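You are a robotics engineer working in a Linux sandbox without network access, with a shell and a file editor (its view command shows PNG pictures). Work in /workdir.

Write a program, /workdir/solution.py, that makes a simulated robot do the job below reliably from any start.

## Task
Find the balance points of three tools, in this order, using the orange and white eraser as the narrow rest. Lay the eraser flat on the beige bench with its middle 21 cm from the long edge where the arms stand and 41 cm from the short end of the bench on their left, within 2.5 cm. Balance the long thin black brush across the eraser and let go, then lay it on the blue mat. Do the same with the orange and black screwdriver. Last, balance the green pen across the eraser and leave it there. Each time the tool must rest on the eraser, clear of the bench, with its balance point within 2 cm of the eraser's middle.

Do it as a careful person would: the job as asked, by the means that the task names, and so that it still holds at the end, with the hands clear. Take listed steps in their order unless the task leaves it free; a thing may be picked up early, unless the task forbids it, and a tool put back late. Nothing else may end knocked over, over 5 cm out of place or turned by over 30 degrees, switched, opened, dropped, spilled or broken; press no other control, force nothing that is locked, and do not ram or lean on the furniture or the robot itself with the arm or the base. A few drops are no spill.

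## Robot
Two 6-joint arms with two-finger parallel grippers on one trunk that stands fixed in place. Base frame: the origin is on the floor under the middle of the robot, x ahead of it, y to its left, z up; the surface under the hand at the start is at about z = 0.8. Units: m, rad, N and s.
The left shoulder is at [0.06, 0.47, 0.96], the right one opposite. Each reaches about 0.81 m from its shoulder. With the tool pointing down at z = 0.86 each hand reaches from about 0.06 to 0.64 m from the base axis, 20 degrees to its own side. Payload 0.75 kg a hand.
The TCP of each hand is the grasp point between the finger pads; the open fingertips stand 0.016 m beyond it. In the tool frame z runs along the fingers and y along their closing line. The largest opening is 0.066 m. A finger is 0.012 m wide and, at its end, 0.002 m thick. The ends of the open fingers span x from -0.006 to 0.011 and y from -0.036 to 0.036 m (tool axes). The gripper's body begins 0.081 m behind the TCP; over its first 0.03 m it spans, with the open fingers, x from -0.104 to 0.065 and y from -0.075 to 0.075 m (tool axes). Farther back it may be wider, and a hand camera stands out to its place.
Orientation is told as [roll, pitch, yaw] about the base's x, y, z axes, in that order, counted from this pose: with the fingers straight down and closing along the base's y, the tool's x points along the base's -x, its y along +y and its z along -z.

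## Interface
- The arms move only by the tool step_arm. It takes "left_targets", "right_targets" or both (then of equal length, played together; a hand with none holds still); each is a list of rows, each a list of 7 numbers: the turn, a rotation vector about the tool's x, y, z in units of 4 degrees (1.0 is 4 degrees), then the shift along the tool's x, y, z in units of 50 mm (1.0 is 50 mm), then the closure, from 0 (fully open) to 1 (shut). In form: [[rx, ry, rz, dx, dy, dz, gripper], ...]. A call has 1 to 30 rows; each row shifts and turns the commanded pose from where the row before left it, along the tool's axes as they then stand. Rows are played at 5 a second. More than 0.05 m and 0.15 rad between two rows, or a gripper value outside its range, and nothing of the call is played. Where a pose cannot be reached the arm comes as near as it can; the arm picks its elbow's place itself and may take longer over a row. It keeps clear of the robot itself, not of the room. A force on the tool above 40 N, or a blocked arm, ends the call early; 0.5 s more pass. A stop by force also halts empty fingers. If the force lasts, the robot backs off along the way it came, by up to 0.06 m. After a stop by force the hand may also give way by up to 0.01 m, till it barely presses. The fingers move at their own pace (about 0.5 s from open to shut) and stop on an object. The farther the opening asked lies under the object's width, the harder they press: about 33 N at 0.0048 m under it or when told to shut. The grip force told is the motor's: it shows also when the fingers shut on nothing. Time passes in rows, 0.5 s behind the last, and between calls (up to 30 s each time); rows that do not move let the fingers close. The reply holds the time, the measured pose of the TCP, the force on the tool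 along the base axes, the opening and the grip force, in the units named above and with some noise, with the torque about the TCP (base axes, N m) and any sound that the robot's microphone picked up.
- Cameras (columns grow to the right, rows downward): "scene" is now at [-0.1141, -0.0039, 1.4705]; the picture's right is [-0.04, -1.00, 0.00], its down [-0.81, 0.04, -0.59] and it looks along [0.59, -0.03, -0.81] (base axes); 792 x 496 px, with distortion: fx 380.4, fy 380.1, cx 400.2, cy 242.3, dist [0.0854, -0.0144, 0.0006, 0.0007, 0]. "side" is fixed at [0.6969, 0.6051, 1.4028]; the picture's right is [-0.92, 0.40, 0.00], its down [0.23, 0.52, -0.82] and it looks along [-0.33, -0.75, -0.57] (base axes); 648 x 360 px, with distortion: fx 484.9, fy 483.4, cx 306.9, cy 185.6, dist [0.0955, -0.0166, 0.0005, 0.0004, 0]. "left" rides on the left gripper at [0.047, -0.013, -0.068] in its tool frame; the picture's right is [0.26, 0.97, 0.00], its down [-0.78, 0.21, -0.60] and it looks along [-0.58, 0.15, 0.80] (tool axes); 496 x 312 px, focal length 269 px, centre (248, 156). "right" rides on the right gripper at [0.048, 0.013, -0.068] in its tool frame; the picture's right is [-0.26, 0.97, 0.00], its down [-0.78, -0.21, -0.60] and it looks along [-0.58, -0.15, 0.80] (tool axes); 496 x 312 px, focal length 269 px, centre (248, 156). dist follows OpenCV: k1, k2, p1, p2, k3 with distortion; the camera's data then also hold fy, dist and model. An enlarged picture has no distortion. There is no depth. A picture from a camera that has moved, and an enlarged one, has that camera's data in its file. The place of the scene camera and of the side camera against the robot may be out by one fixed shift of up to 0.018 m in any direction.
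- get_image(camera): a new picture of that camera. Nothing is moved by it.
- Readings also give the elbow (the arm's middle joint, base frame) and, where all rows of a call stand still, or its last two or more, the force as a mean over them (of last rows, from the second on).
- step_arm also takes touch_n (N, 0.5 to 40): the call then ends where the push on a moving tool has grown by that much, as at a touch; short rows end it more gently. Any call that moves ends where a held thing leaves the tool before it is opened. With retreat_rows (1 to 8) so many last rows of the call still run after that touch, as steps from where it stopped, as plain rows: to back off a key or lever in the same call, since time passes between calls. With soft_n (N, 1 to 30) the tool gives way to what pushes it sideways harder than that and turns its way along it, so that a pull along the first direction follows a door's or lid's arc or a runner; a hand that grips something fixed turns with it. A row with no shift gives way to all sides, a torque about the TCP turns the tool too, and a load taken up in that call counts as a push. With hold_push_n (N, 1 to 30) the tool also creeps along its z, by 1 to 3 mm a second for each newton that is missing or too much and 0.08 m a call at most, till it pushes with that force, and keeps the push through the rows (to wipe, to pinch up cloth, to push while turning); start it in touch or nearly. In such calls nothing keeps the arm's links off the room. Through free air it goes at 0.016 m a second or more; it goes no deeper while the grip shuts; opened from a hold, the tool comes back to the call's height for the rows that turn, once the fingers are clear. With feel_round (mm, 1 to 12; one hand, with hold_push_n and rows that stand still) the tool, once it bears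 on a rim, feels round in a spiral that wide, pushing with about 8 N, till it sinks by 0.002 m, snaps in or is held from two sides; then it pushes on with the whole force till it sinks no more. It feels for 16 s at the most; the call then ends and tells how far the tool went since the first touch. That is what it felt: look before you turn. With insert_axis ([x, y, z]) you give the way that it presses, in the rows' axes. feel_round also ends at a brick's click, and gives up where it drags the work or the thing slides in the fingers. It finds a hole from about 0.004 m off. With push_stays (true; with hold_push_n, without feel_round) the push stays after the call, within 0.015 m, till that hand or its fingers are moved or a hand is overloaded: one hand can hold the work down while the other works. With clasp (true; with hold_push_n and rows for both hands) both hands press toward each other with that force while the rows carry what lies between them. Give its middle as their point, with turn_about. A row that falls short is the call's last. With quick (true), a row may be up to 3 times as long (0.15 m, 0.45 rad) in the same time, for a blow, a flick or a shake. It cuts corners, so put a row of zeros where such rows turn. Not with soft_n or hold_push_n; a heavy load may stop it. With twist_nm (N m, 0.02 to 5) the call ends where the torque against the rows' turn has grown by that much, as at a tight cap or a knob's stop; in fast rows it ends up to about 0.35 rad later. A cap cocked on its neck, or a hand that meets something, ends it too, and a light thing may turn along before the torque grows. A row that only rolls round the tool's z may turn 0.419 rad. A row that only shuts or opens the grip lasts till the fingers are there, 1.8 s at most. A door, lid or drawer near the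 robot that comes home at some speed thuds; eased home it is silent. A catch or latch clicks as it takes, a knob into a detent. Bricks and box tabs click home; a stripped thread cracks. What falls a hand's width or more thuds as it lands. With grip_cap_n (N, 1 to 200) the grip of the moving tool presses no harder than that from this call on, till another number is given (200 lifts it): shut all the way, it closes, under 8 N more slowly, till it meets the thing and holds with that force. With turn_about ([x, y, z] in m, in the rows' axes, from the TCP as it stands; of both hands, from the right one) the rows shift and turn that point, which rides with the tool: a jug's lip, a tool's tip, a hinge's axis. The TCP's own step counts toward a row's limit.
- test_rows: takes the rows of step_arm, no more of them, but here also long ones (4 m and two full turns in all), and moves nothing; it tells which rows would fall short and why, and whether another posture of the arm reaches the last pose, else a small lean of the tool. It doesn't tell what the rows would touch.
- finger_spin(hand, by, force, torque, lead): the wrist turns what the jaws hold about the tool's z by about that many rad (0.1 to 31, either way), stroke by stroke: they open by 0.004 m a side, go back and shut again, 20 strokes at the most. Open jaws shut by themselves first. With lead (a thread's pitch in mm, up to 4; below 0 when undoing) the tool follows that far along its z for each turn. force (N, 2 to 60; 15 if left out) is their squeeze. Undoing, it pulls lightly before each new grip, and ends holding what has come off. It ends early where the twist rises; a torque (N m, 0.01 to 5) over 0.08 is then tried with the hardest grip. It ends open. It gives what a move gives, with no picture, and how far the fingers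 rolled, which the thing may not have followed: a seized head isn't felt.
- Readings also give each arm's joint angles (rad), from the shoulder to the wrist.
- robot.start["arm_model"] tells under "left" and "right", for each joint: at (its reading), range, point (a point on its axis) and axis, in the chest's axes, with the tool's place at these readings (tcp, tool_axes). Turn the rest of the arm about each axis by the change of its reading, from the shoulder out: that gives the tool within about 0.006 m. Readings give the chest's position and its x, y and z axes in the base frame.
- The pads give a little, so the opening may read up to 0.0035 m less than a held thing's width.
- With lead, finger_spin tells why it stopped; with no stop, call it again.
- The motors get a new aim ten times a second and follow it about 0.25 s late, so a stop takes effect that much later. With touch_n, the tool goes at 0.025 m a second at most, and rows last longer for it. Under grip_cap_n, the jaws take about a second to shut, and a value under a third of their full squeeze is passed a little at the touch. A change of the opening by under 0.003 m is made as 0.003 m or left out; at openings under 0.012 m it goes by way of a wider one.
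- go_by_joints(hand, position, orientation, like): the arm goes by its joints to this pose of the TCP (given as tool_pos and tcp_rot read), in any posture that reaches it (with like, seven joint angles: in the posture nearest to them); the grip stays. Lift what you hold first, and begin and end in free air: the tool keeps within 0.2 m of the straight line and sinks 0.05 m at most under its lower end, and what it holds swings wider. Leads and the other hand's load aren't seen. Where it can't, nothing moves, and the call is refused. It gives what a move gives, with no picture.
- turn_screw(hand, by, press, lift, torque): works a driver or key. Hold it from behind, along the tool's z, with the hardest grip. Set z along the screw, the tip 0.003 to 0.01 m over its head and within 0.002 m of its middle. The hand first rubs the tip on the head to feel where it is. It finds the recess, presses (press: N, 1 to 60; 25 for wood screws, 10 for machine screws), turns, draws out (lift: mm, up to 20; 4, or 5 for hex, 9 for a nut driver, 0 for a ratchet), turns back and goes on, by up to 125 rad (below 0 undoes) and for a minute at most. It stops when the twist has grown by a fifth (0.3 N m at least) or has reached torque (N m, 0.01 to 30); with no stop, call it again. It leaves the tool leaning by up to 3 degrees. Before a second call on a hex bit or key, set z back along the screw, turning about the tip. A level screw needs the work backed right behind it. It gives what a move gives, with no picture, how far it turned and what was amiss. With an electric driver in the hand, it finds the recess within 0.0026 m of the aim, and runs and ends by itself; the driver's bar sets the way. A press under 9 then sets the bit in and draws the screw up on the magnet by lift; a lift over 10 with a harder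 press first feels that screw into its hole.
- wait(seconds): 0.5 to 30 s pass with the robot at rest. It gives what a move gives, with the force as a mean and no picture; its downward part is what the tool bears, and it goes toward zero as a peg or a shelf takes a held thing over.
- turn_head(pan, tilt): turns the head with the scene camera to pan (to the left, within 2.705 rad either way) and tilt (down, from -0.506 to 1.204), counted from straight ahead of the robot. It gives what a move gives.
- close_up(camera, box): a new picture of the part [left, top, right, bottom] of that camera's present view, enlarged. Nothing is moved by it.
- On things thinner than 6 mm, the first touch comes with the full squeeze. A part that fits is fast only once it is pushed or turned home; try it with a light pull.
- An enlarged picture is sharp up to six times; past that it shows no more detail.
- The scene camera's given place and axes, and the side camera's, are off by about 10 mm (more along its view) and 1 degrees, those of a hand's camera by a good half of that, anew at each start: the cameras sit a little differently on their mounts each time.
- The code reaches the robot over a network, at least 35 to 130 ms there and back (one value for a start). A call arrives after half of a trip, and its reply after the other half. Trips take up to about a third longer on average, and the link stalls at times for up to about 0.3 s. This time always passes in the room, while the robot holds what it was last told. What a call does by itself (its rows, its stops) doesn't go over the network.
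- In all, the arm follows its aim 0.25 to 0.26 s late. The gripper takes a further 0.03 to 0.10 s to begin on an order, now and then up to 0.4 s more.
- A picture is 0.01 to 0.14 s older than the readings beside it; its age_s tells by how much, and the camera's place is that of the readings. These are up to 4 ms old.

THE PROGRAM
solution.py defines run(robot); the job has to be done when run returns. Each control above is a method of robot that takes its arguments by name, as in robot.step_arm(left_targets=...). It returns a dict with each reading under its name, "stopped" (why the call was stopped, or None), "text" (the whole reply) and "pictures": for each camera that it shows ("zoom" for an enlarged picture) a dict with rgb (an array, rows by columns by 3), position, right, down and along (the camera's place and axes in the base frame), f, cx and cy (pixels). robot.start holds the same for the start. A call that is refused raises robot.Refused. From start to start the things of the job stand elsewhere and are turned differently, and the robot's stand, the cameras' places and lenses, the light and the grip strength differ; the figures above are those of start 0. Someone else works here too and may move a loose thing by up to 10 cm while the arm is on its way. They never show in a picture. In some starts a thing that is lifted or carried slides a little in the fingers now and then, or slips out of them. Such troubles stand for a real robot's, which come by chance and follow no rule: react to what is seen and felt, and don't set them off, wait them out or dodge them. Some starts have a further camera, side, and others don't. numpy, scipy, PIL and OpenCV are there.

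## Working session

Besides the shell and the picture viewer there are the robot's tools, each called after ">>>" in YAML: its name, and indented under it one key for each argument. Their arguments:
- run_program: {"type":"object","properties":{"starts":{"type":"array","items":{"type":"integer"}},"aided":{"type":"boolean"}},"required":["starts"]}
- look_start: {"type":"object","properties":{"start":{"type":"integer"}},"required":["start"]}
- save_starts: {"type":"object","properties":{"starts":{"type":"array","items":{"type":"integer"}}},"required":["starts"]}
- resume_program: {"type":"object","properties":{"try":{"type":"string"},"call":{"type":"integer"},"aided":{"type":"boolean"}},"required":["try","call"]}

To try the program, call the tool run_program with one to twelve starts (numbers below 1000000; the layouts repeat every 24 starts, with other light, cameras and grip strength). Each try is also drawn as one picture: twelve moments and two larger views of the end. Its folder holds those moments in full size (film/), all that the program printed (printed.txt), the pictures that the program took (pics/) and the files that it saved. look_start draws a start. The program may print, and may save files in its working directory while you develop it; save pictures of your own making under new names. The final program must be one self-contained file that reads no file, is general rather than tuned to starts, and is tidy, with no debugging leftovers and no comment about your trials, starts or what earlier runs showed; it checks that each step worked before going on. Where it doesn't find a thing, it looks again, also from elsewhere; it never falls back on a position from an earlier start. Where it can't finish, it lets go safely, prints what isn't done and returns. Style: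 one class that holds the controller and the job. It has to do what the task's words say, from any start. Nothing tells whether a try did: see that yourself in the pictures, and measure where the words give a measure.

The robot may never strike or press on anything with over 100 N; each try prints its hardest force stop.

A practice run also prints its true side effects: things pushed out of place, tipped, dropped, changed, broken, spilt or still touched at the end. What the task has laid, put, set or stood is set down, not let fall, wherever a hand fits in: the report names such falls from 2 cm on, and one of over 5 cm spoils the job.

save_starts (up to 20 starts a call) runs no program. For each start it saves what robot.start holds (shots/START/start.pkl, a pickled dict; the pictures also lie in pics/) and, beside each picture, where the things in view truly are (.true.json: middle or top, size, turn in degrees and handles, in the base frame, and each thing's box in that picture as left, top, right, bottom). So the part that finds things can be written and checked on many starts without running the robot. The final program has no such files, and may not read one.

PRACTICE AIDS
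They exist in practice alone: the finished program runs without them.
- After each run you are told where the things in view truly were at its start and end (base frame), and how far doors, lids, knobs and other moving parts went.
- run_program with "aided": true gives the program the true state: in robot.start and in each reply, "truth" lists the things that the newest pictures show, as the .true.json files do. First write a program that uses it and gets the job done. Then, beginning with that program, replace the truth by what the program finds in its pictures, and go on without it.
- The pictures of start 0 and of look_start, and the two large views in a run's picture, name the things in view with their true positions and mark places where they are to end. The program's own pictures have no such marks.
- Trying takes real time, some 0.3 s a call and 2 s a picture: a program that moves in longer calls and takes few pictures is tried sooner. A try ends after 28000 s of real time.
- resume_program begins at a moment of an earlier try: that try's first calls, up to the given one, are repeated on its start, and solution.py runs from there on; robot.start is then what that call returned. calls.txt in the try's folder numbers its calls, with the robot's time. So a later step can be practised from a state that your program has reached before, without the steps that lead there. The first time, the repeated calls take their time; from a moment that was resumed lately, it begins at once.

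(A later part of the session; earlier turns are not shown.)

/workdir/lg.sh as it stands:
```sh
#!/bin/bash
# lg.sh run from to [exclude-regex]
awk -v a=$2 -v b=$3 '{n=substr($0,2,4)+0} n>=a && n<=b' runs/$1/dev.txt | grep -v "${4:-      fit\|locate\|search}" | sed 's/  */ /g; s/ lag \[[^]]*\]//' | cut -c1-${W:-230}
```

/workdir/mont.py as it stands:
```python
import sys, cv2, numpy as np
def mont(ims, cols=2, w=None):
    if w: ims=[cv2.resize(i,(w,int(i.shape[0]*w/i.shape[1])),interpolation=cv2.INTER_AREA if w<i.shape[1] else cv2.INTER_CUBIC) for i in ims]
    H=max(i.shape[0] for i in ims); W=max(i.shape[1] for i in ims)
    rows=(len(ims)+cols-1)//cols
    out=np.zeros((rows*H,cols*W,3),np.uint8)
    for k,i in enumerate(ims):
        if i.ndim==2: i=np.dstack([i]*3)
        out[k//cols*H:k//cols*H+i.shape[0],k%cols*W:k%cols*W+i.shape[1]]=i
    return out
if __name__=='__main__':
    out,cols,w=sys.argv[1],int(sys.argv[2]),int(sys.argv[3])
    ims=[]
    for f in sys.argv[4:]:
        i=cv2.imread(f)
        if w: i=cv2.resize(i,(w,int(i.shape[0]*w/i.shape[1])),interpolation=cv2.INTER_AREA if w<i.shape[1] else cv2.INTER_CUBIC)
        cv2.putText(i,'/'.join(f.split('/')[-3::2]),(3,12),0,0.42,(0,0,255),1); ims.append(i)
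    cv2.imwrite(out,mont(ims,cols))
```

```bash
cd /workdir && ls runs/008_start1/ov_1* | tr '\n' ' ' | sed 's/runs.008_start1.//g'; echo; W=190 ./lg.sh 008_start1 97 124 "fit .* \(bench\|mat\|pen\|screw\|brush\)\|move"; python3 mont.py pics/m.png 3 520 runs/008_start1/ov_{149_scene,164_scene,169_right}.jpg runs/008_start1/ov_10[0-4]*.jpg 2>&1 | tail -1
```

```text
ov_100_scene.jpg ov_106_right.jpg ov_107_scene.jpg ov_111_right.jpg ov_116_right.jpg ov_118_right.jpg ov_120_right.jpg ov_126_right.jpg ov_127_scene.jpg ov_129_right.jpg ov_132_right.jpg ov_136_right.jpg ov_144_right.jpg ov_146_right.jpg ov_148_right.jpg ov_149_scene.jpg ov_153_right.jpg ov_155_right.jpg ov_162_scene.jpg ov_163_scene.jpg ov_164_scene.jpg ov_165_scene.jpg ov_166_scene.jpg ov_168_right.jpg ov_171_scene.jpg ov_172_scene.jpg ov_173_scene.jpg ov_174_scene.jpg ov_175_scene.jpg ov_177_right.jpg ov_180_scene.jpg ov_181_scene.jpg ov_182_scene.jpg ov_183_scene.jpg ov_184_scene.jpg ov_186_right.jpg ov_189_scene.jpg ov_190_scene.jpg ov_191_scene.jpg ov_192_scene.jpg ov_193_scene.jpg ov_195_right.jpg ov_198_scene.jpg ov_199_scene.jpg 
[ 99 109] search brush 0.43 [-14. -1.9 0. 0. 0. 0. ]
[ 99 109] locate brush [(80, np.float64(0.68)), (122, np.float64(0.87))]
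[ 99 109] fit right eraser 74/78 m2
[ 99 109] locate eraser [(72, np.float64(0.95)), None]
[ 99 109] look right brush [ 431.2 -136.1 833.3] h-89.3 p-2.4 ERR [10.2 -2.1 0.3] h0.7 tilt 2 [0.825, 0.841] inhand [-19. 0.1 17. ] [-0.3 -9.7]
[ 99 109] look right eraser [ 429.5 -150. 806. ] h179.8 p0.2 ERR [ 9.5 -1. 0. ] h-0.2 tilt 0 [0.8, 0.812]
[100 109] locate brush [(164, np.float64(0.98)), None]
[100 109] fit scene eraser 83/105 m1
[100 109] search eraser 0.60 [0. 0. 0. 0. 0. 0.]
[100 109] fit scene eraser 83/105 m1
[100 109] fit scene eraser 92/113 m1
[100 109] locate eraser [(72, np.float64(0.79)), (82, np.float64(0.81))]
[100 109] look scene brush [ 431. -135.2 832.9] h-89.2 p-2.7 ERR [10. -1.2 -0.1] h0.8 tilt 2 [0.826, 0.841] inhand [-19.4 -0. 17.5] [-0.3 -9.4]
[100 109] look scene eraser [ 429.1 -149.8 806.1] h179.8 p0.2 ERR [ 9.1 -0.8 0.1] h-0.2 tilt 0 [0.8, 0.812]
[106 115] search brush 0.42 [ 2. -2. -0.1 0. 0. 0. ]
[106 115] locate brush [(118, np.float64(0.85)), (119, np.float64(0.86))]
[106 115] fit right eraser 19/19 m1
[106 115] search eraser 0.20 [ 0.3 -90. 0.5 0.4 0.5 84. ]
[106 115] locate eraser [None, None]
[106 115] look right brush [ 427.9 -150.9 821.1] h-89.9 p0.3 ERR [ 9.9 -1.9 0.1] h0.1 tilt 1 [0.816, 0.827] inhand [-19.1 0. 17.1] [-0.3 -9.6]
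[106 115] look right MISSED eraser [ 429. -149.8 806.1] h179.8 p0.2 ERR [ 9. -0.8 0.1] h-0.2 tilt 0 [0.8, 0.812]
[107 115] search brush 0.49 [0. 0. 0. 0. 0. 0.]
[107 115] locate brush [(142, np.float64(0.89)), (142, np.float64(0.89))]
[107 115] fit scene eraser 104/117 m0
[107 115] search eraser 0.61 [0. 0. 0. 0. 0. 0.]
[107 115] fit scene eraser 104/117 m0
[107 115] fit scene eraser 109/116 m0
[107 115] locate eraser [(98, np.float64(0.89)), (106, np.float64(0.94))]
[107 115] look scene brush [ 428.1 -150. 821. ] h-89.9 p0.2 ERR [10.1 -1. 0. ] h0.1 tilt 1 [0.816, 0.827] inhand [-19.2 -0. 17.3] [-0.3 -9.5]
[107 115] look scene eraser [ 428.8 -149.7 806. ] h179.9 p0.3 ERR [ 8.8 -0.7 0. ] h-0.1 tilt 0 [0.8, 0.812]
[111 119] over right w13.2 g17.0 tips 15.3 F[-1.3, -1.1, 4.0] brush [ 428.1 -150.4 818.6] h-90.0 p-0.1 ERR [10.1 -0.4 1.6] h-0.0 tilt 2 [0.81, 0.825] inhand [-19.2 -0. 17.3] [-0.3 -9.5] TRUE
[116 123] set right w13.2 g17.0 tips 13.9 F[-10.2, -7.9, 0.6] brush [ 428.5 -151. 817.1] h-90.4 p0.2 ERR [ 9.5 -1. 1.1] h0.6 tilt 1 [0.81, 0.823] inhand [-19.2 -0. 17.3] [-0.3 -9.5] TRUE [0.
[118 125] loosed right w19.2 g0.1 tips 13.9 F[2.9, 2.6, -0.5] brush [ 428.5 -151. 814.4] h-90.4 p0.0 ERR [10.5 -1. -1.6] h0.6 tilt 0 [0.812, 0.821] TRUE [0.418, -0.15, 0.816] -91.0 eraser [0
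[120 127] opened right w42.0 g0.0 tips 13.8 F[3.6, 2.3, 0.9] brush [ 428.5 -151. 814.4] h-90.4 p0.0 ERR [10.5 -1. -1.6] h0.6 tilt 0 [0.812, 0.821] TRUE [0.418, -0.15, 0.816] -91.0 eraser [0.
AttributeError: 'NoneType' object has no attribute 'shape'
```

```bash
cd /workdir && python3 mont.py pics/m.png 3 560 runs/008_start1/ov_{106_right,111_right,148_right,149_scene,164_scene,168_right}.jpg; W=200 ./lg.sh 008_start1 100 116; W=200 ./lg.sh 008_start1 166 170 xxx
```

```text
[100 109] look scene brush [ 431. -135.2 832.9] h-89.2 p-2.7 ERR [10. -1.2 -0.1] h0.8 tilt 2 [0.826, 0.841] inhand [-19.4 -0. 17.5] [-0.3 -9.4]
[100 109] look scene eraser [ 429.1 -149.8 806.1] h179.8 p0.2 ERR [ 9.1 -0.8 0.1] h-0.2 tilt 0 [0.8, 0.812]
[101 111] move right by [ -2.1 -14.9 -9.3] err [ 2.5 -0.4 3.2] [ 0.4 -0. -0.3] tips 22.6 F[8.4, 5.5, -0.5] w13.2
[102 112] move right by [-2.5 0.4 -3.2] err [ 0. -1.2 -0.8] [-0.2 0.3 0.1] tips 18.7 F[4.0, 1.7, 5.4] w13.2
[103 113] move right by [-0. 1.2 0.8] err [-0.6 0.3 -1.8] [-0.1 -0. 0.6] tips 17.7 F[12.8, 7.7, -2.2] w13.2
[104 114] move right by [ 0.6 -0.3 1.8] err [-1.5 -1.3 -2. ] [-0.3 0.6 -0.2] tips 17.5 F[3.5, 0.8, -7.5] w13.2
[105 115] move right by [1.5 1.3 2. ] err [-0.9 0.2 -1.7] [-0.1 0.2 -0.3] tips 17.8 F[5.6, 4.1, -7.4] w13.2
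[106 115] look right brush [ 427.9 -150.9 821.1] h-89.9 p0.3 ERR [ 9.9 -1.9 0.1] h0.1 tilt 1 [0.816, 0.827] inhand [-19.1 0. 17.1] [-0.3 -9.6]
[106 115] look right MISSED eraser [ 429. -149.8 806.1] h179.8 p0.2 ERR [ 9. -0.8 0.1] h-0.2 tilt 0 [0.8, 0.812]
[107 115] look scene brush [ 428.1 -150. 821. ] h-89.9 p0.2 ERR [10.1 -1. 0. ] h0.1 tilt 1 [0.816, 0.827] inhand [-19.2 -0. 17.3] [-0.3 -9.5]
[107 115] look scene eraser [ 428.8 -149.7 806. ] h179.9 p0.3 ERR [ 8.8 -0.7 0. ] h-0.1 tilt 0 [0.8, 0.812]
[108 117] move right by [ 0.7 -0.7 -1.5] err [1. 1.1 2.1] [ 0.1 -0.5 0.2] tips 18.4 F[9.5, 6.8, -1.9] w13.2
[109 118] move right by [-1. -1.1 -2.1] err [ 1.6 -0.7 0.3] [ 0.4 0.2 -0.3] tips 16.6 F[1.0, -0.2, 4.2] w13.2
[110 119] move right by [-1.6 0.7 -0.3] err [-0.7 0.2 -1. ] [-0.1 -0.1 -0. ] tips 15.3 F[-1.3, -1.1, 4.0] w13.2
[111 119] over right w13.2 g17.0 tips 15.3 F[-1.3, -1.1, 4.0] brush [ 428.1 -150.4 818.6] h-90.0 p-0.1 ERR [10.1 -0.4 1.6] h-0.0 tilt 2 [0.81, 0.825] inhand [-19.2 -0. 17.3] [-0.3 -9.5] TRUE [0.418, -
[112 120] move right by [ 0.7 -0.2 -2. ] err [0.4 0.4 1.2] [ 0. -0.1 -0.2] tips 14.6 F[-0.1, 0.9, 7.8] w13.2
[113 121] move right by [-0.4 -0.4 -1.2] err [0.8 0.8 1.1] [ 0.2 -0.2 -0.2] tips 14.4 F[4.3, 2.6, 8.9] w13.2
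[114 122] move right by [-0.8 -0.8 -1.1] err [0.3 0.1 0.6] [0.2 0.1 0.3] tips 13.9 F[-0.3, 0.4, 6.1] w13.2
[116 123] set right w13.2 g17.0 tips 13.9 F[-10.2, -7.9, 0.6] brush [ 428.5 -151. 817.1] h-90.4 p0.2 ERR [ 9.5 -1. 1.1] h0.6 tilt 1 [0.81, 0.823] inhand [-19.2 -0. 17.3] [-0.3 -9.5] TRUE [0.419, -0.15
[166 177] fit scene mat 131/133 m4
[166 177] locate mat [(130, np.float64(0.98)), None]
[166 177] fit scene eraser 49/50 m1
[166 177] fit scene brush 133/206 m0
[166 177] look scene mat [ 632.8 -100.2 801.1] h153.1 p-0.1 ERR [ 8.8 -0.2 0.1] h0.1 tilt 0 [0.8, 0.803] (old)
[166 177] bench [262.9 259.1 800. ] h0.0 p0.0 ERR [ 7.9 -0.9 0. ] h0.0 tilt 0 None
[166 177] plan brush->mat cost 7.0 right at [36.1 0. 13.4] way -1.0 tilt 31 open 42 goal [ 655. -145. 807.1] h-162 q [[1.67, 1.07, 0.63, -2.0], [0.92, -0.2, 0.64, 0.36]] (0.1s)
[166 177] plan brush->bench cost 6.4 right at [20. 0. 11.6] way -1.0 tilt 0 open 42 goal [ 543. -280.8 804.3] h-120 q [[1.37, 0.03, 0.83, -0.91], [1.16, 0.0, 1.09, -0.7]] (0.1s)
[167 183] move right by [ 199.5 311.4 -128.1] err [-2.2 3.1 -3.1] [-0.4 0.1 -0.2] tips 99.3 F[-14.2, -4.4, -0.2] w66.0
[168 183] fit right brush 24/74 m9
[168 183] search brush 0.38 [-42.3 8.9 -6.5 -22.2 21. 173.3]
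[168 183] fit right brush 16/69 m8
[168 183] fit right brush 36/101 m11
[168 183] fit right brush 7/105 m8
[168 183] locate brush [None, None]
[168 183] look right MISSED brush [ 467.4 -156.8 813.5] h-93.2 p-7.3 ERR [5.4 0.2 3.5] h5.8 tilt 90 [0.8, 0.82]
[168 183] SURVEY
[169 187] move right by [-200.3 -308.9 133.1] err [-0.1 -0.3 1.7] [ 0.1 -0. 0. ] tips 235.6 F[-7.8, 4.8, -9.2] w66.0
```

View /workdir/pics/m.png

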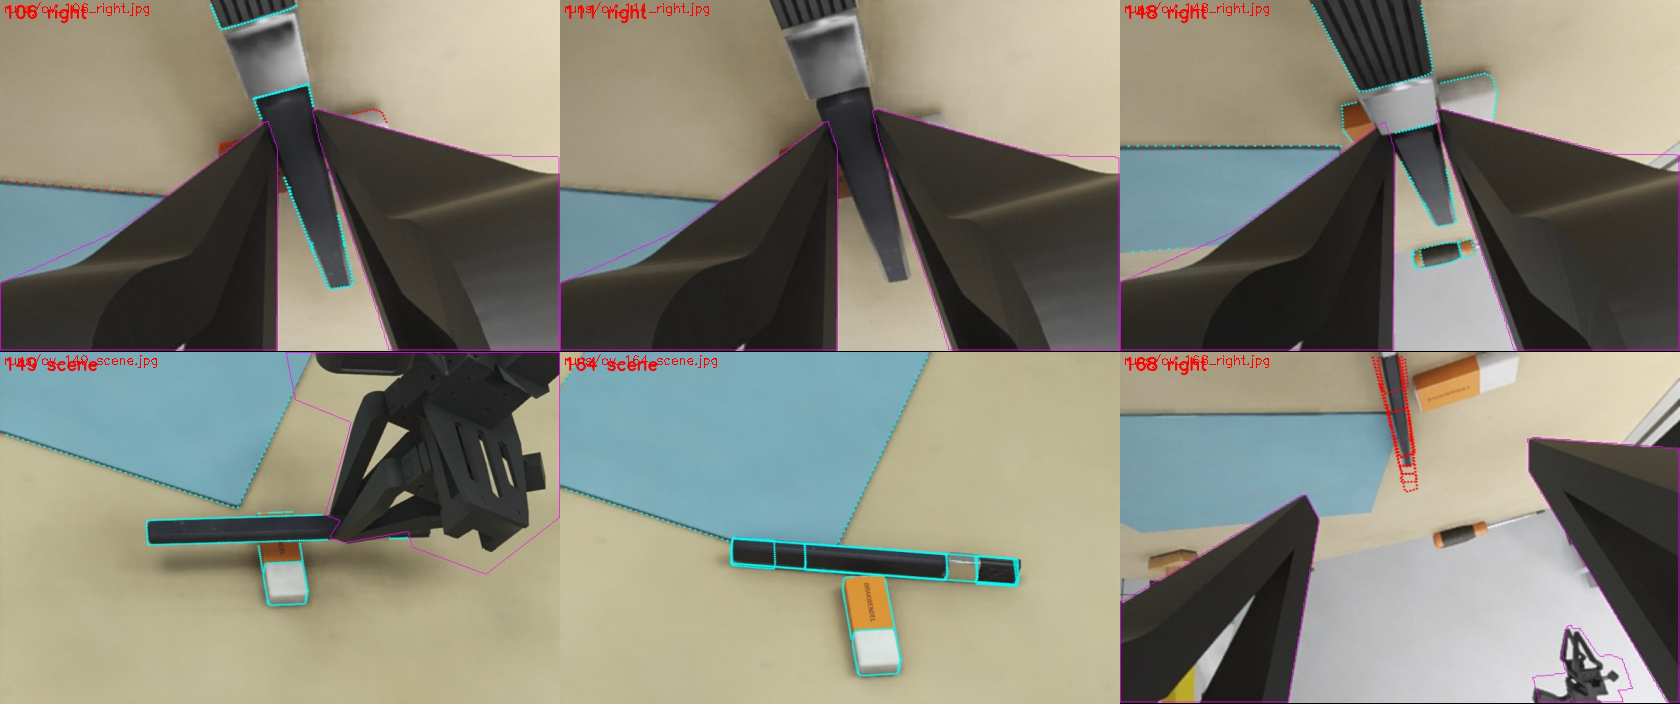

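```bash
cd /workdir && grep -n "BAL\|plan\|!!\|SURVEY" runs/008_start8/dev.txt | sed 's/  */ /g' | cut -c1-170; W=250 ./lg.sh 008_start8 66 100 "fit \|locate\|search"; W=200 ./lg.sh 008_start1 20 40 "fit \|move"
```

```text
3:[ 0 0] SURVEY
51:[ 15 10] plan eraser->bench cost 0.7 right at [-3. 0. 9.9] way -1.0 tilt 0 open 50 goal [414.8 -92.4 806.1] h-180 q [[1.46, -0.0, 0.96, 1.17], [1.06, -0.0, 1.14, 0.81]
125:[ 56 60] plan brush->eraser cost 6.5 left at [37. 0. 13.2] way -1.0 tilt 36 open 42 goal [423.2 -95.7 816.6] h91 q [[1.06, 0.71, 0.82, -1.38], [0.88, -0.58, 0.76, 1.0
136:[ 60 69] plan brush->eraser cost 6.7 left at [37. 0. 13.2] way -1.0 tilt 36 open 42 goal [421. -93.5 816.6] h92 q [[0.91, 0.65, 0.81, -1.22], [0.91, -0.58, 0.75, 1.04
161:[ 73 85] plan brush->eraser cost 7.8 left at [-55. 0. 13.2] way 1.0 tilt 36 open 42 goal [419. -94.2 816.6] h-88 q [[0.87, 0.64, 0.83, -1.21], [1.02, -0.62, 0.71, 1.1
162:[ 73 85] plan brush->bench cost 8.2 left at [-54.1 0. 13.4] way 1.0 tilt 31 open 42 goal [ 333.8 -136.8 804.3] h-88 q [[0.78, 0.5, 0.91, -1.07], [1.04, -0.43, 0.66, 0
289:[121 135] BAL brush False under 11.8 pitch -2.4 eraser at [-48.1 21.7] true [-48.4 24.4] tilt 6 [0.799, 0.825]
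290:[121 135] plan brush->eraser cost 1.5 right at [-24. 0. 12.7] way 1.0 tilt 10 open 42 goal [ 425.2 -100.6 816.6] h92 q [[0.91, 0.13, 1.18, -1.01], [1.28, 0.17, 0.96, 
425:[170 191] BAL brush True under 12.2 pitch 0.1 eraser at [-2. 1.7] true [-1. 2.] tilt 0 [0.812, 0.821]
426:[170 191] plan brush->mat cost 15.0 right at [-55. 0. 13.2] way 1.0 tilt 36 open 42 goal [ 734.8 -192.5 807.2] h25 q [[1.59, 0.89, 0.76, -1.75], [0.8, 0.06, 0.58, -0.
427:[170 191] plan brush->bench cost 15.6 right at [-22. 0. 11.6] way 1.0 tilt 0 open 42 goal [ 514.8 -198.6 803.6] h91 q [[1.12, 0.01, 1.15, -0.85], [1.06, 0.0, 1.14, -1
535:[216 241] plan screwdriver->eraser cost 13.7 left at [-71.9 0. 8.8] way 1.0 tilt 25 open 60 goal [ 423. -114.1 824.5] h-89 q [[0.68, -0.22, 1.63, 2.53], [0.76, -0.33,
536:[216 241] plan screwdriver->bench cost 1.1 left at [-49. 0. 7.] way -1.0 tilt 0 open 60 goal [310.2 39.3 811.9] h91 q [[1.26, 0.05, 1.02, -0.8], [0.98, -0.03, 1.14, 0
621:[255 286] plan screwdriver->eraser cost 0.7 right at [-67. 0. 7.] way 1.0 tilt 0 open 60 goal [423.8 -83.2 824.5] h91 q [[1.05, -0.04, 1.21, -0.51], [1.26, 0.0, 1.08,
751:[302 342] BAL screwdriver True under 14.7 pitch 1.9 eraser at [-17.2 -5.6] true [-13. -0.8] tilt 5 [0.803, 0.852]
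752:[302 342] plan screwdriver->mat cost 14.5 right at [-79.8 0. 8.3] way 1.0 tilt 40 open 60 goal [ 749.3 -135.3 815.1] h24 q [[1.74, 1.14, 0.69, -2.05], [0.7, -0.04, 0.
753:[302 342] plan screwdriver->bench cost 13.9 right at [-67. 0. 7.] way 1.0 tilt 0 open 60 goal [ 563.8 -197.5 811.6] h60 q [[1.36, -0.03, 0.97, -0.83], [1.0, -0.04, 1.
860:[342 386] plan pen->eraser cost 1.1 right at [21. 0. 11.] way -1.0 tilt 0 open 38 goal [422.7 -98.1 817.2] h-89 q [[2.16, 0.0, 0.67, 0.7], [1.14, 0.0, 1.13, -0.81]] (
969:[386 435] BAL pen True under 12.5 pitch 0.0 eraser at [0. 2.2] true [0.1 3. ] tilt 0 [0.812, 0.822]
970:[386 435] SURVEY
[ 66 77] move left by [ -1.8 3.1 -33.1] err [ 0.9 -0.1 -1.3] [-0. 0.1 -0. ] tips 15.7 F[3.7, -5.3, 6.3] w42.1
[ 67 78] move left by [-0.9 0.1 1.3] err [ 1.1 0.7 -1.7] [-0.1 -0. -0. ] tips 15.2 F[12.3, -14.8, -4.5] w42.1
[ 68 79] move left by [-1.1 -0.7 1.7] err [-1.2 0.6 -0.6] [-0.2 0. -0.1] tips 16.3 F[17.5, -19.2, -5.6] w42.1
[ 69 79] look left brush [587.7 48.1 804.5] h-1.1 p-0.1 ERR [64.7 0.1 0.5] h178.9 tilt 0 [0.8, 0.809]
[ 70 81] move left by [ 0. 0. 40.] err [ 0.2 0.8 -0.1] [-0.2 0.2 -0. ] tips 53.6 F[-1.7, 2.8, -7.9] w42.1
[ 71 82] move left by [-11.5 13.1 48.7] err [-0.5 0.3 3. ] [ 0.3 0.1 -0.4] tips 105.2 F[16.2, -17.9, -2.8] w42.1
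[ 72 83] move left by [-38.2 -13.3 -3. ] err [-0.7 0.3 -0.6] [-0.3 0.2 -0.3] tips 101.8 F[13.2, -17.4, -2.5] w42.1
[ 73 85] plan brush->eraser cost 7.8 left at [-55. 0. 13.2] way 1.0 tilt 36 open 42 goal [419. -94.2 816.6] h-88 q [[0.87, 0.64, 0.83, -1.21], [1.02, -0.62, 0.71, 1.1]] (0.0s)
[ 73 85] plan brush->bench cost 8.2 left at [-54.1 0. 13.4] way 1.0 tilt 31 open 42 goal [ 333.8 -136.8 804.3] h-88 q [[0.78, 0.5, 0.91, -1.07], [1.04, -0.43, 0.66, 0.79]] (0.0s)
[ 74 86] move left by [16.6 -3.4 0.5] err [-1.3 -1.5 -1.6] [0.1 0.3 0. ] tips 100.7 F[-13.7, 17.7, -2.3] w65.9
[ 75 86] look left brush [591.6 50.5 804.6] h-1.4 p-0.0 ERR [68.6 2.5 0.6] h178.6 tilt 0 [0.8, 0.809]
[ 76 88] move left by [ 53.2 0. -46. ] err [ 1.5 -1.9 -2.2] [ 0.3 0.1 -0.2] tips 52.8 F[2.6, -4.3, 4.2] w65.9
[ 78 91] look left brush [589.6 51.5 804.6] h-1.1 p-0.1 ERR [66.6 3.5 0.6] h178.9 tilt 0 [0.8, 0.809]
[ 79 93] move left by [ -2.3 4. -35.1] err [-0.5 0.4 -3.5] [-0.3 0.5 -0.1] tips 13.5 F[4.5, -5.8, 6.3] w41.0
[ 80 94] move left by [ 0.5 -0.4 3.5] err [ 0.2 1.3 -4.5] [-0.3 0.2 0.2] tips 12.5 F[4.2, -4.6, -7.5] w41.0
[ 81 95] move left by [-0.2 -1.3 4.5] err [0.7 0.4 0.3] [-0. -0. -0.1] tips 17.4 F[11.6, -13.2, -6.5] w41.0
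[ 82 95] look left brush [589.5 51.7 804.6] h-1.1 p-0.1 ERR [66.5 3.7 0.6] h178.9 tilt 0 [0.8, 0.809]
[ 83 97] move left by [ -1.6 -0.8 -10.7] err [ 0.7 1.7 -2.6] [-0.4 0.2 -0.1] tips 2.5 F[1.5, -1.1, 7.9] w40.7
[ 84 98] move left by [-0.7 -1.7 2.6] err [-1.3 -0.6 -2.5] [-0.1 -0. 0.2] tips 2.7 F[14.7, -16.3, -5.4] w41.0
[ 85 99] move left by [1.3 0.6 2.5] err [-1.3 -2. -0.4] [ 0.5 0.2 -0. ] tips 4.6 F[17.2, -21.5, -5.9] w41.0
[ 86 100] move left by [1.3 2. 0.4] err [-0.4 0.6 0.1] [-0.2 -0. 0. ] tips 5.3 F[2.4, -2.4, -6.9] w41.0
[ 87 101] move left by [ 0.4 -0.6 -2.5] err [ 0.3 0.4 -0.1] [-0.2 0.1 0.2] tips 2.6 F[-14.7, 16.0, 5.3] w40.3
[ 88 102] move left by [-0.3 -0.4 -2.5] err [0.5 0.2 2.4] [-0.2 0.1 0.2] tips 2.5 F[-18.4, 21.0, 11.4] w40.3
[ 89 103] move left by [-0.5 -0.2 -2.5] err [ 0.8 -1. 2.2] [ 0.2 -0.6 -0.3] tips 2.2 F[-6.1, 4.7, 12.3] w41.4
[ 91 104] pre-grip left w41.8 g0.0 tips 2.5 F[7.3, -9.2, 4.4] brush [589.5 51.7 804.6] h-1.1 p-0.1 ERR [66.5 3.7 0.6] h178.9 tilt 0 [0.8, 0.809] TRUE [0.523, 0.048, 0.804] 180.0 eraser [0.42, -0.099, 0.806] -179.0
[ 93 107] gripped left w13.0 g18.6 tips 2.5 F[9.0, -12.1, 2.0] brush [589.2 50.3 804.6] h-1.1 p-0.0 ERR [66.2 3.3 -0.4] h178.9 tilt 0 [0.8, 0.809] inhand [-34.3 -0. 44.7] [-0. 34.1] TRUE [0.523, 0.047, 0.805] -180.0 eraser [0.42, -0.099, 0.806] -179.
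[ 94 108] move left by [ 0. 0. 16.] err [-0.3 0.3 -2.4] [-0.3 0.6 0. ] tips 16.1 F[-2.3, 4.5, -8.6] w13.0
[ 95 108] look left brush [586.5 51.3 818.7] h-1.3 p0.7 ERR [64.5 4.3 0.7] h178.7 tilt 1 [0.813, 0.823] inhand [-32.8 0.3 42.4] [-0.3 33.1]
[ 96 108] look scene MISSED brush [586.5 51.3 818.7] h-1.3 p0.7 ERR [64.5 4.3 0.7] h178.7 tilt 1 [0.813, 0.823] inhand [-32.8 0.3 42.4] [-0.3 33.1]
[ 97 110] move left by [ 0.2 -0. 12.5] err [-0.5 -1.7 2.5] [ 0.3 -0.1 -0.5] tips 31.2 F[-1.7, 4.3, -9.9] w13.0
[ 98 115] move left by [-118. -93. -2.5] err [-0.1 1.6 -2.8] [0.2 0.4 0.2] tips 25.8 F[-16.1, 17.7, 1.4] w13.0
[ 99 115] look left brush [418.7 -92.2 827.6] h-88.1 p-0.4 ERR [ 22.7 -40.2 -1.4] h-179.1 tilt 3 [0.823, 0.835] inhand [-32.8 0.4 42.2] [-0.2 33.1]
[ 99 115] look left MISSED eraser [417.1 -93. 806. ] h-177.6 p0.0 ERR [-2.9 6. 0. ] h1.4 tilt 0 [0.8, 0.812]
[100 115] look scene brush [406. -95.2 822.9] h-88.1 p-0.6 ERR [ 10. -43.2 -6.1] h-179.1 tilt 3 [0.823, 0.835] inhand [-32.8 0.4 42.2] [-0.2 33. ]
[100 115] look scene eraser [ 425.3 -100.8 806. ] h-178.5 p0.1 ERR [ 5.3 -1.8 -0. ] h0.5 tilt 0 [0.8, 0.812]
[ 20 23] locate eraser [(116, np.float64(1.0)), None]
[ 20 23] look right eraser [358.3 -83.5 805.9] h-179.6 p0.1 ERR [10.3 -4.5 -0.1] h0.4 tilt 0 [0.8, 0.812]
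[ 23 26] search eraser 0.36 [ 7.6 -54.1 0.3 -0.4 -1. -176. ]
[ 23 26] locate eraser [None, (70, np.float64(0.96))]
[ 23 26] look right MISSED eraser [358.3 -83.5 805.9] h-179.6 p0.1 ERR [ 38.3 -57.5 -0.1] h0.4 tilt 0 [0.8, 0.812]
[ 23 26] SURVEY
[ 30 38] search pen 0.67 [ 2. -0. -0. -0. 0. -4.]
[ 30 38] locate pen [(130, np.float64(0.73)), (132, np.float64(0.73))]
[ 30 38] look scene pen [ 289.7 -387.4 805. ] h-179.9 p0.1 ERR [12.7 -6.4 -0. ] h0.1 tilt 0 [0.8, 0.81]
[ 31 38] search screwdriver 0.81 [0. 0. 0. 0. 0. 0.]
[ 31 38] locate screwdriver [(290, np.float64(0.82)), (290, np.float64(0.82))]
[ 31 38] look scene screwdriver [407.3 242.4 813.4] h179.8 p-3.6 ERR [ 7.3 -4.6 -1.6] h-0.2 tilt 0 [0.8, 0.831]
[ 32 38] locate brush [(270, np.float64(1.0)), None]
[ 32 38] look scene brush [369.6 5.6 804.4] h-179.8 p0.2 ERR [ 9.6 -4.4 0.4] h0.2 tilt 0 [0.8, 0.809]
[ 33 38] search eraser 0.86 [ 29.7 -54.1 0.3 -0. -0. -4. ]
[ 33 38] locate eraser [None, (148, np.float64(0.94))]
[ 33 38] look scene eraser [330.6 -30.7 806.1] h-179.9 p0.1 ERR [10.6 -4.7 0.1] h0.1 tilt 0 [0.8, 0.812]
[ 34 38] locate mat [(133, np.float64(0.93)), None]
[ 34 38] look scene mat [ 635.3 -103.7 801.4] h153.3 p-0.0 ERR [11.3 -3.7 0.4] h0.3 tilt 0 [0.8, 0.803] (old)
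[ 34 38] bench [262.8 254.9 800. ] h0.2 p-0.0 ERR [ 7.8 -5.1 0. ] h0.2 tilt 0 None
[ 34 38] plan eraser->bench cost 2.7 right at [-19. 0. 9.9] way -1.0 tilt 0 open 34 goal [ 429.3 -154.5 806.2] h-180 q [[1.01, -0.0, 1.17, 0.99], [1.18, -0.0, 1.09, 0.68]] (0.1s)
[ 36 44] search eraser 0.87 [0. 0. 0. 0. 0. 0.]
[ 36 44] locate eraser [(76, np.float64(0.88)), (74, np.float64(0.87))]
[ 36 44] look right eraser [331. -29.6 806. ] h180.0 p0.1 ERR [11. -3.6 -0. ] h-0.0 tilt 0 [0.8, 0.812]
[ 39 48] locate eraser [(95, np.float64(0.98)), None]
[ 39 48] look right eraser [331.1 -29.6 806. ] h179.9 p0.1 ERR [11.1 -3.6 -0. ] h-0.1 tilt 0 [0.8, 0.812]
```

```bash
cd /workdir && W=200 ./lg.sh 008_start8 60 82 "move\|fit .* \(bench\|mat\|pen\|screw\|eraser\)" | sed 's/np.float64//g'; python3 mont.py pics/m.png 3 560 runs/008_start8/ov_{060_left,065_left,069_left,075_left,095_left,100_scene}.jpg
```

```text
[ 60 69] fit left left 138/139 m0
[ 60 69] fit left brush 61/90 m2
[ 60 69] search brush 0.49 [ -14.1 -11.8 -0. -0.4 1. -176. ]
[ 60 69] fit left brush 71/100 m0
[ 60 69] fit left brush 67/82 m3
[ 60 69] locate brush [(46, (0.68)), (60, (0.82))]
[ 60 69] look left brush [560.4 44.3 804.4] h177.8 p-0.0 ERR [37.4 -3.7 0.4] h-2.2 tilt 0 [0.8, 0.809]
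[ 60 69] plan brush->eraser cost 6.7 left at [37. 0. 13.2] way -1.0 tilt 36 open 42 goal [421. -93.5 816.6] h92 q [[0.91, 0.65, 0.81, -1.22], [0.91, -0.58, 0.75, 1.04]] (0.0s)
[ 62 71] fit left left 138/139 m0
[ 62 71] fit left brush 79/84 m2
[ 62 71] locate brush [(76, (0.94)), None]
[ 62 71] look left brush [559. 45.3 804.5] h178.0 p0.0 ERR [36. -2.7 0.5] h-2.0 tilt 0 [0.8, 0.809]
[ 65 75] fit left brush 95/101 m5
[ 65 75] locate brush [(92, (0.94)), None]
[ 65 75] look left brush [554.3 48.5 804.5] h178.8 p0.0 ERR [31.3 0.5 0.5] h-1.2 tilt 0 [0.8, 0.809]
[ 69 79] fit left brush 71/154 m2
[ 69 79] search brush 0.64 [-34. -0.7 0. 0.1 -0.4 180. ]
[ 69 79] fit left brush 72/147 m1
[ 69 79] fit left brush 102/140 m2
[ 69 79] fit left brush 82/135 m6
[ 69 79] locate brush [None, (83, (0.73))]
[ 69 79] look left brush [587.7 48.1 804.5] h-1.1 p-0.1 ERR [64.7 0.1 0.5] h178.9 tilt 0 [0.8, 0.809]
[ 73 85] plan brush->eraser cost 7.8 left at [-55. 0. 13.2] way 1.0 tilt 36 open 42 goal [419. -94.2 816.6] h-88 q [[0.87, 0.64, 0.83, -1.21], [1.02, -0.62, 0.71, 1.1]] (0.0s)
[ 73 85] plan brush->bench cost 8.2 left at [-54.1 0. 13.4] way 1.0 tilt 31 open 42 goal [ 333.8 -136.8 804.3] h-88 q [[0.78, 0.5, 0.91, -1.07], [1.04, -0.43, 0.66, 0.79]] (0.0s)
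[ 75 86] fit left brush 77/99 m0
[ 75 86] search brush 0.54 [4. 0.1 0. 0. 0. 0. ]
[ 75 86] fit left brush 77/99 m0
[ 75 86] fit left brush 77/98 m0
[ 75 86] fit left brush 65/92 m0
[ 75 86] locate brush [(66, (0.78)), (66, (0.79))]
[ 75 86] look left brush [591.6 50.5 804.6] h-1.4 p-0.0 ERR [68.6 2.5 0.6] h178.6 tilt 0 [0.8, 0.809]
[ 78 91] fit left brush 90/122 m3
[ 78 91] search brush 0.49 [-0.1 4. -0. -0. 0. 4. ]
[ 78 91] fit left brush 91/123 m3
[ 78 91] fit left brush 89/121 m0
[ 78 91] fit left brush 67/117 m0
[ 78 91] locate brush [(75, (0.74)), (73, (0.74))]
[ 78 91] look left brush [589.6 51.5 804.6] h-1.1 p-0.1 ERR [66.6 3.5 0.6] h178.9 tilt 0 [0.8, 0.809]
[ 82 95] fit left brush 116/153 m1
[ 82 95] search brush 0.67 [2. 0. 0. 0. 0. 0.]
[ 82 95] fit left brush 116/153 m1
[ 82 95] fit left brush 117/152 m2
[ 82 95] fit left brush 84/152 m6
[ 82 95] locate brush [(98, (0.76)), (100, (0.77))]
[ 82 95] look left brush [589.5 51.7 804.6] h-1.1 p-0.1 ERR [66.5 3.7 0.6] h178.9 tilt 0 [0.8, 0.809]
```

View /workdir/pics/m.png

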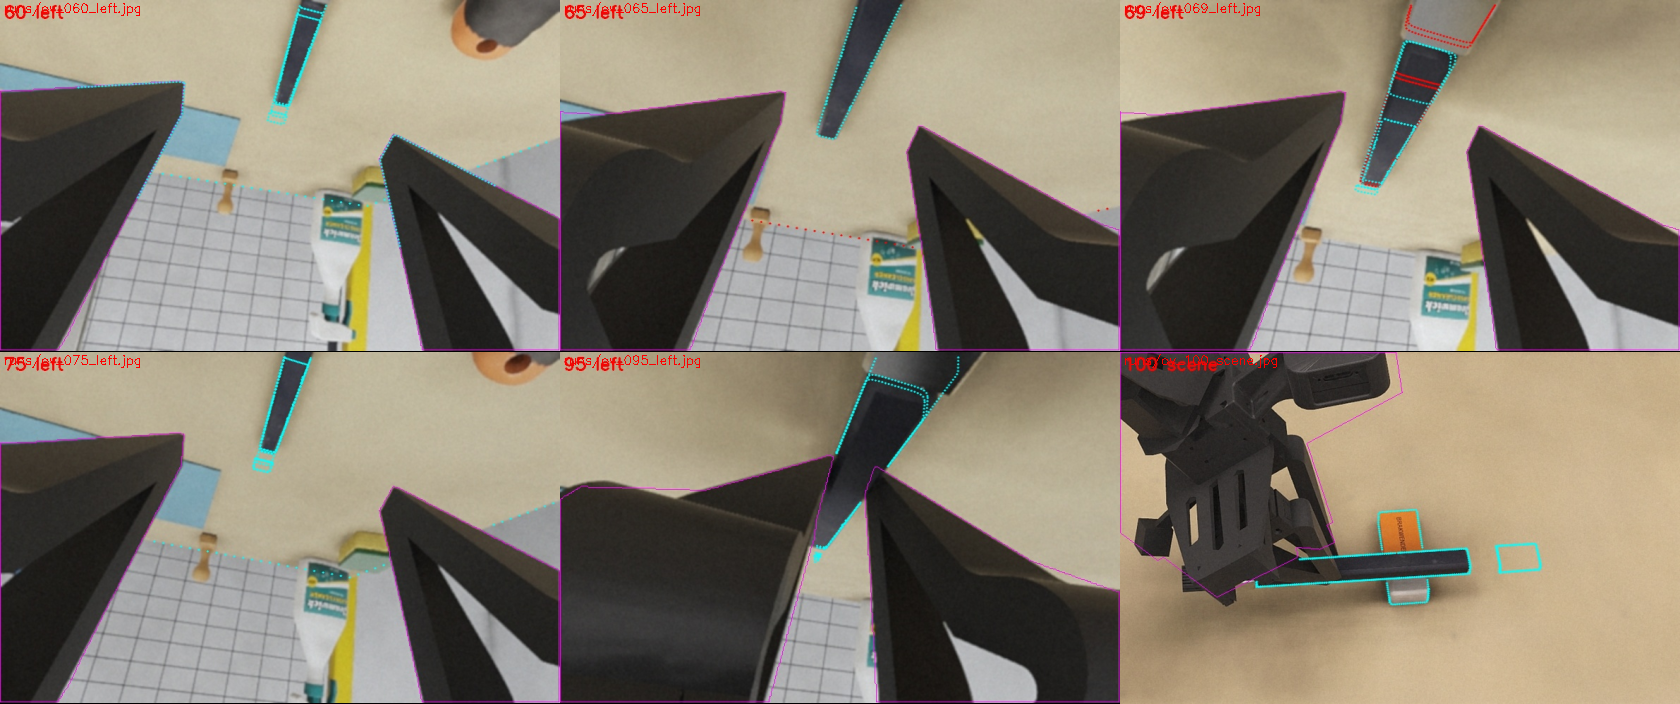

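```bash
cd /workdir && W=200 ./lg.sh 008_start8 280 302 "move\|fit .* \(bench\|mat\|pen\|brush\)" | sed 's/np.float64//g' | tail -32; for s in 2 10; do grep -B22 "BAL screw" runs/008_start$s/dev.txt | grep "look\|BAL" | sed 's/  */ /g' | cut -c1-170; done; grep -h "joints" runs/008_start*/dev.txt
```

```text
[285 323] look scene screwdriver [423.2 -84. 829.9] h87.2 p-5.0 ERR [ 5.2 2. -4.1] h0.2 tilt 1 [0.816, 0.852] inhand [-67. 0.5 6.3] [0.1 0.3]
[285 323] look scene eraser [424.1 -97.7 806.2] h-179.2 p0.0 ERR [4.1 1.3 0.2] h-0.2 tilt 0 [0.8, 0.812]
[288 326] over right w32.4 g17.9 tips 16.7 F[17.0, 15.4, -5.8] screwdriver [424.1 -82.6 827. ] h91.0 p0.1 ERR [ 5.1 2.4 -4. ] h-0.0 tilt 4 [0.809, 0.854] inhand [-67. 0.5 6.3] [0.1 0.3] TRUE [0.419, -
[291 328] set right w32.4 g17.1 tips 13.2 F[8.6, 6.9, 1.9] screwdriver [423.8 -83.2 823.5] h90.5 p0.1 ERR [ 4.8 1.8 -4.5] h-0.5 tilt 4 [0.805, 0.85] inhand [-67. 0.5 6.3] [0.1 0.3] TRUE [0.419, -0.085
[293 330] loosed right w38.2 g0.0 tips 13.2 F[2.9, 2.7, 1.1] screwdriver [423.8 -83.2 822.3] h90.5 p-3.4 ERR [ 4.8 2.8 -5.7] h-0.5 tilt 5 [0.803, 0.852] TRUE [0.419, -0.086, 0.828] 91.0 eraser [0.42, 
[295 332] opened right w60.5 g0.0 tips 13.1 F[3.4, 1.8, 0.0] screwdriver [423.8 -83.2 822.3] h90.5 p-3.4 ERR [ 4.8 2.8 -5.7] h-0.5 tilt 5 [0.803, 0.852] TRUE [0.419, -0.086, 0.828] 91.0 eraser [0.42, 
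[301 342] fit right screwdriver 215/250 m1
[301 342] search screwdriver 0.72 [-2. 2. -0.1 0. 0. 0. ]
[301 342] fit right screwdriver 213/252 m1
[301 342] fit right screwdriver 214/252 m1
[301 342] fit right screwdriver 19/212 m2
[301 342] locate screwdriver [(198, (0.86)), (195, (0.85))]
[301 342] fit right eraser 32/40 m0
[301 342] search eraser 0.35 [-0.1 -4. 0. -0. -0. -4. ]
[301 342] fit right eraser 33/41 m0
[301 342] fit right eraser 33/41 m1
[301 342] locate eraser [(29, (0.8)), (29, (0.8))]
[301 342] look right screwdriver [422.9 -84.1 825.4] h90.4 p0.5 ERR [ 3.9 1.9 -2.6] h-0.6 tilt 5 [0.803, 0.852]
[301 342] look right eraser [423.8 -97.1 806.2] h-178.6 p0.0 ERR [3.8 1.9 0.2] h0.4 tilt 0 [0.8, 0.812]
[302 342] fit scene screwdriver 183/330 m1
[302 342] search screwdriver 0.74 [2. 2. 0.1 0. 0. 0. ]
[302 342] fit scene screwdriver 184/332 m1
[302 342] fit scene screwdriver 206/341 m4
[302 342] fit scene screwdriver 18/374 m4
[302 342] locate screwdriver [(110, (0.55)), (138, (0.6))]
[302 342] fit scene eraser 80/83 m0
[302 342] locate eraser [(78, (0.96)), None]
[302 342] look scene screwdriver [416.2 -81.5 832.8] h90.9 p1.9 ERR [-2.8 4.5 4.8] h-0.1 tilt 5 [0.803, 0.852]
[302 342] look scene eraser [424. -97.8 806.2] h-178.9 p0.0 ERR [4. 1.2 0.2] h0.1 tilt 0 [0.8, 0.812]
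[302 342] BAL screwdriver True under 14.7 pitch 1.9 eraser at [-17.2 -5.6] true [-13. -0.8] tilt 5 [0.803, 0.852]
[302 342] plan screwdriver->mat cost 14.5 right at [-79.8 0. 8.3] way 1.0 tilt 40 open 60 goal [ 749.3 -135.3 815.1] h24 q [[1.74, 1.14, 0.69, -2.05], [0.7, -0.04, 0.63, 0.07]] (0.0s)
[302 342] plan screwdriver->bench cost 13.9 right at [-67. 0. 7.] way 1.0 tilt 0 open 60 goal [ 563.8 -197.5 811.6] h60 q [[1.36, -0.03, 0.97, -0.83], [1.0, -0.04, 1.23, -0.6]] (0.0s)
[299 339] look right screwdriver [425. -85.1 825.9] h87.9 p2.1 ERR [ 6. 3.9 -2.1] h-0.1 tilt 7 [0.801, 0.855]
[299 339] look right eraser [424.3 -95.8 806. ] h-178.4 p0.2 ERR [5.3 3.2 0. ] h1.6 tilt 0 [0.8, 0.812]
[300 339] look scene screwdriver [425.6 -84. 824.4] h87.8 p2.6 ERR [ 6.6 5. -3.6] h-0.2 tilt 7 [0.801, 0.855]
[300 339] look scene eraser [424.9 -95.6 805.9] h-178.7 p0.2 ERR [ 5.9 3.4 -0.1] h1.3 tilt 0 [0.8, 0.812]
[300 339] BAL screwdriver True under 5.2 pitch 2.6 eraser at [-12.4 0.6] true [-10. -0.3] tilt 7 [0.801, 0.855]
[182 190] look left screwdriver [403.3 -21.4 827.1] h-91.1 p1.4 ERR [-17.7 -7.4 -0.9] h-1.1 tilt 5 [0.803, 0.853]
[182 190] look left MISSED eraser [402.6 -6. 806. ] h179.2 p0.3 ERR [-15.4 -5. 0. ] h-0.8 tilt 0 [0.8, 0.812]
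[183 190] look scene screwdriver [401.9 -20.9 828.4] h-91.4 p2.2 ERR [-19.1 -6.9 0.4] h-1.4 tilt 5 [0.803, 0.853]
[183 190] look scene eraser [403.1 -6.5 806. ] h179.7 p0.3 ERR [-14.9 -5.5 0. ] h-0.3 tilt 0 [0.8, 0.812]
[183 190] BAL screwdriver True under 9.6 pitch 2.2 eraser at [-15.4 2.9] true [-13. -3.] tilt 5 [0.803, 0.853]
[206   236] left joints [ 0.  0. -0.  0. -0.  0.] mount [ 2.7 -3.9  1.6 -0.   0.1  0. ]
[206   236] right joints [ 0.2  0.3 -0.5 -1.4 -1.9 -0.7] mount [-5.1 -0.5  4.1 -0.2 -0.1  0.3]
[279   297] left joints [ 0.6  0.1 -0.1 -1.   2.9 -0.2] mount [ 0.2  3.9 -1.2 -0.3  0.3 -0.2]
[279   297] right joints [-0.  -0.   0.2  0.4  1.  -1.5] mount [-2.4  7.5  7.  -0.  -0.1 -0.1]
[396   443] left joints [ 0.5 -0.1  0.1 -0.2  0.2 -3.2] mount [-1.6 -0.4 -4.7  0.3 -0.4  0.3]
[396   443] right joints [ 1.1  0.3 -0.5 -1.2 -2.4 -0.7] mount [-3.2  4.5 -9.6 -0.2  1.   0.1]
[393   440] left joints [-1.5 -0.8  2.   4.4 -3.5  0.5] mount [-0.9  2.7 -1.4 -0.1 -0.5 -0.2]
[393   440] right joints [-0.3  0.1 -0.5  1.5 -1.   0.8] mount [-3.   0.8 12.7 -0.3 -0.4 -0.2]
```

```bash
cd /workdir && python3 mont.py pics/m.png 2 800 runs/008_start8/ov_{301_right,302_scene}.jpg runs/008_start10/ov_{182_left,183_scene}.jpg; ls runs/008_start8/pics | wc -l; ls runs/008_start8/pics | sed -n '1,14p'
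```

```text
292
000_left.json
000_left.png
000_right.json
000_right.png
000_scene.json
000_scene.png
000_side.json
000_side.png
008_scene.json
008_scene.png
009_zoom.json
009_zoom.png
010_zoom.json
010_zoom.png
```

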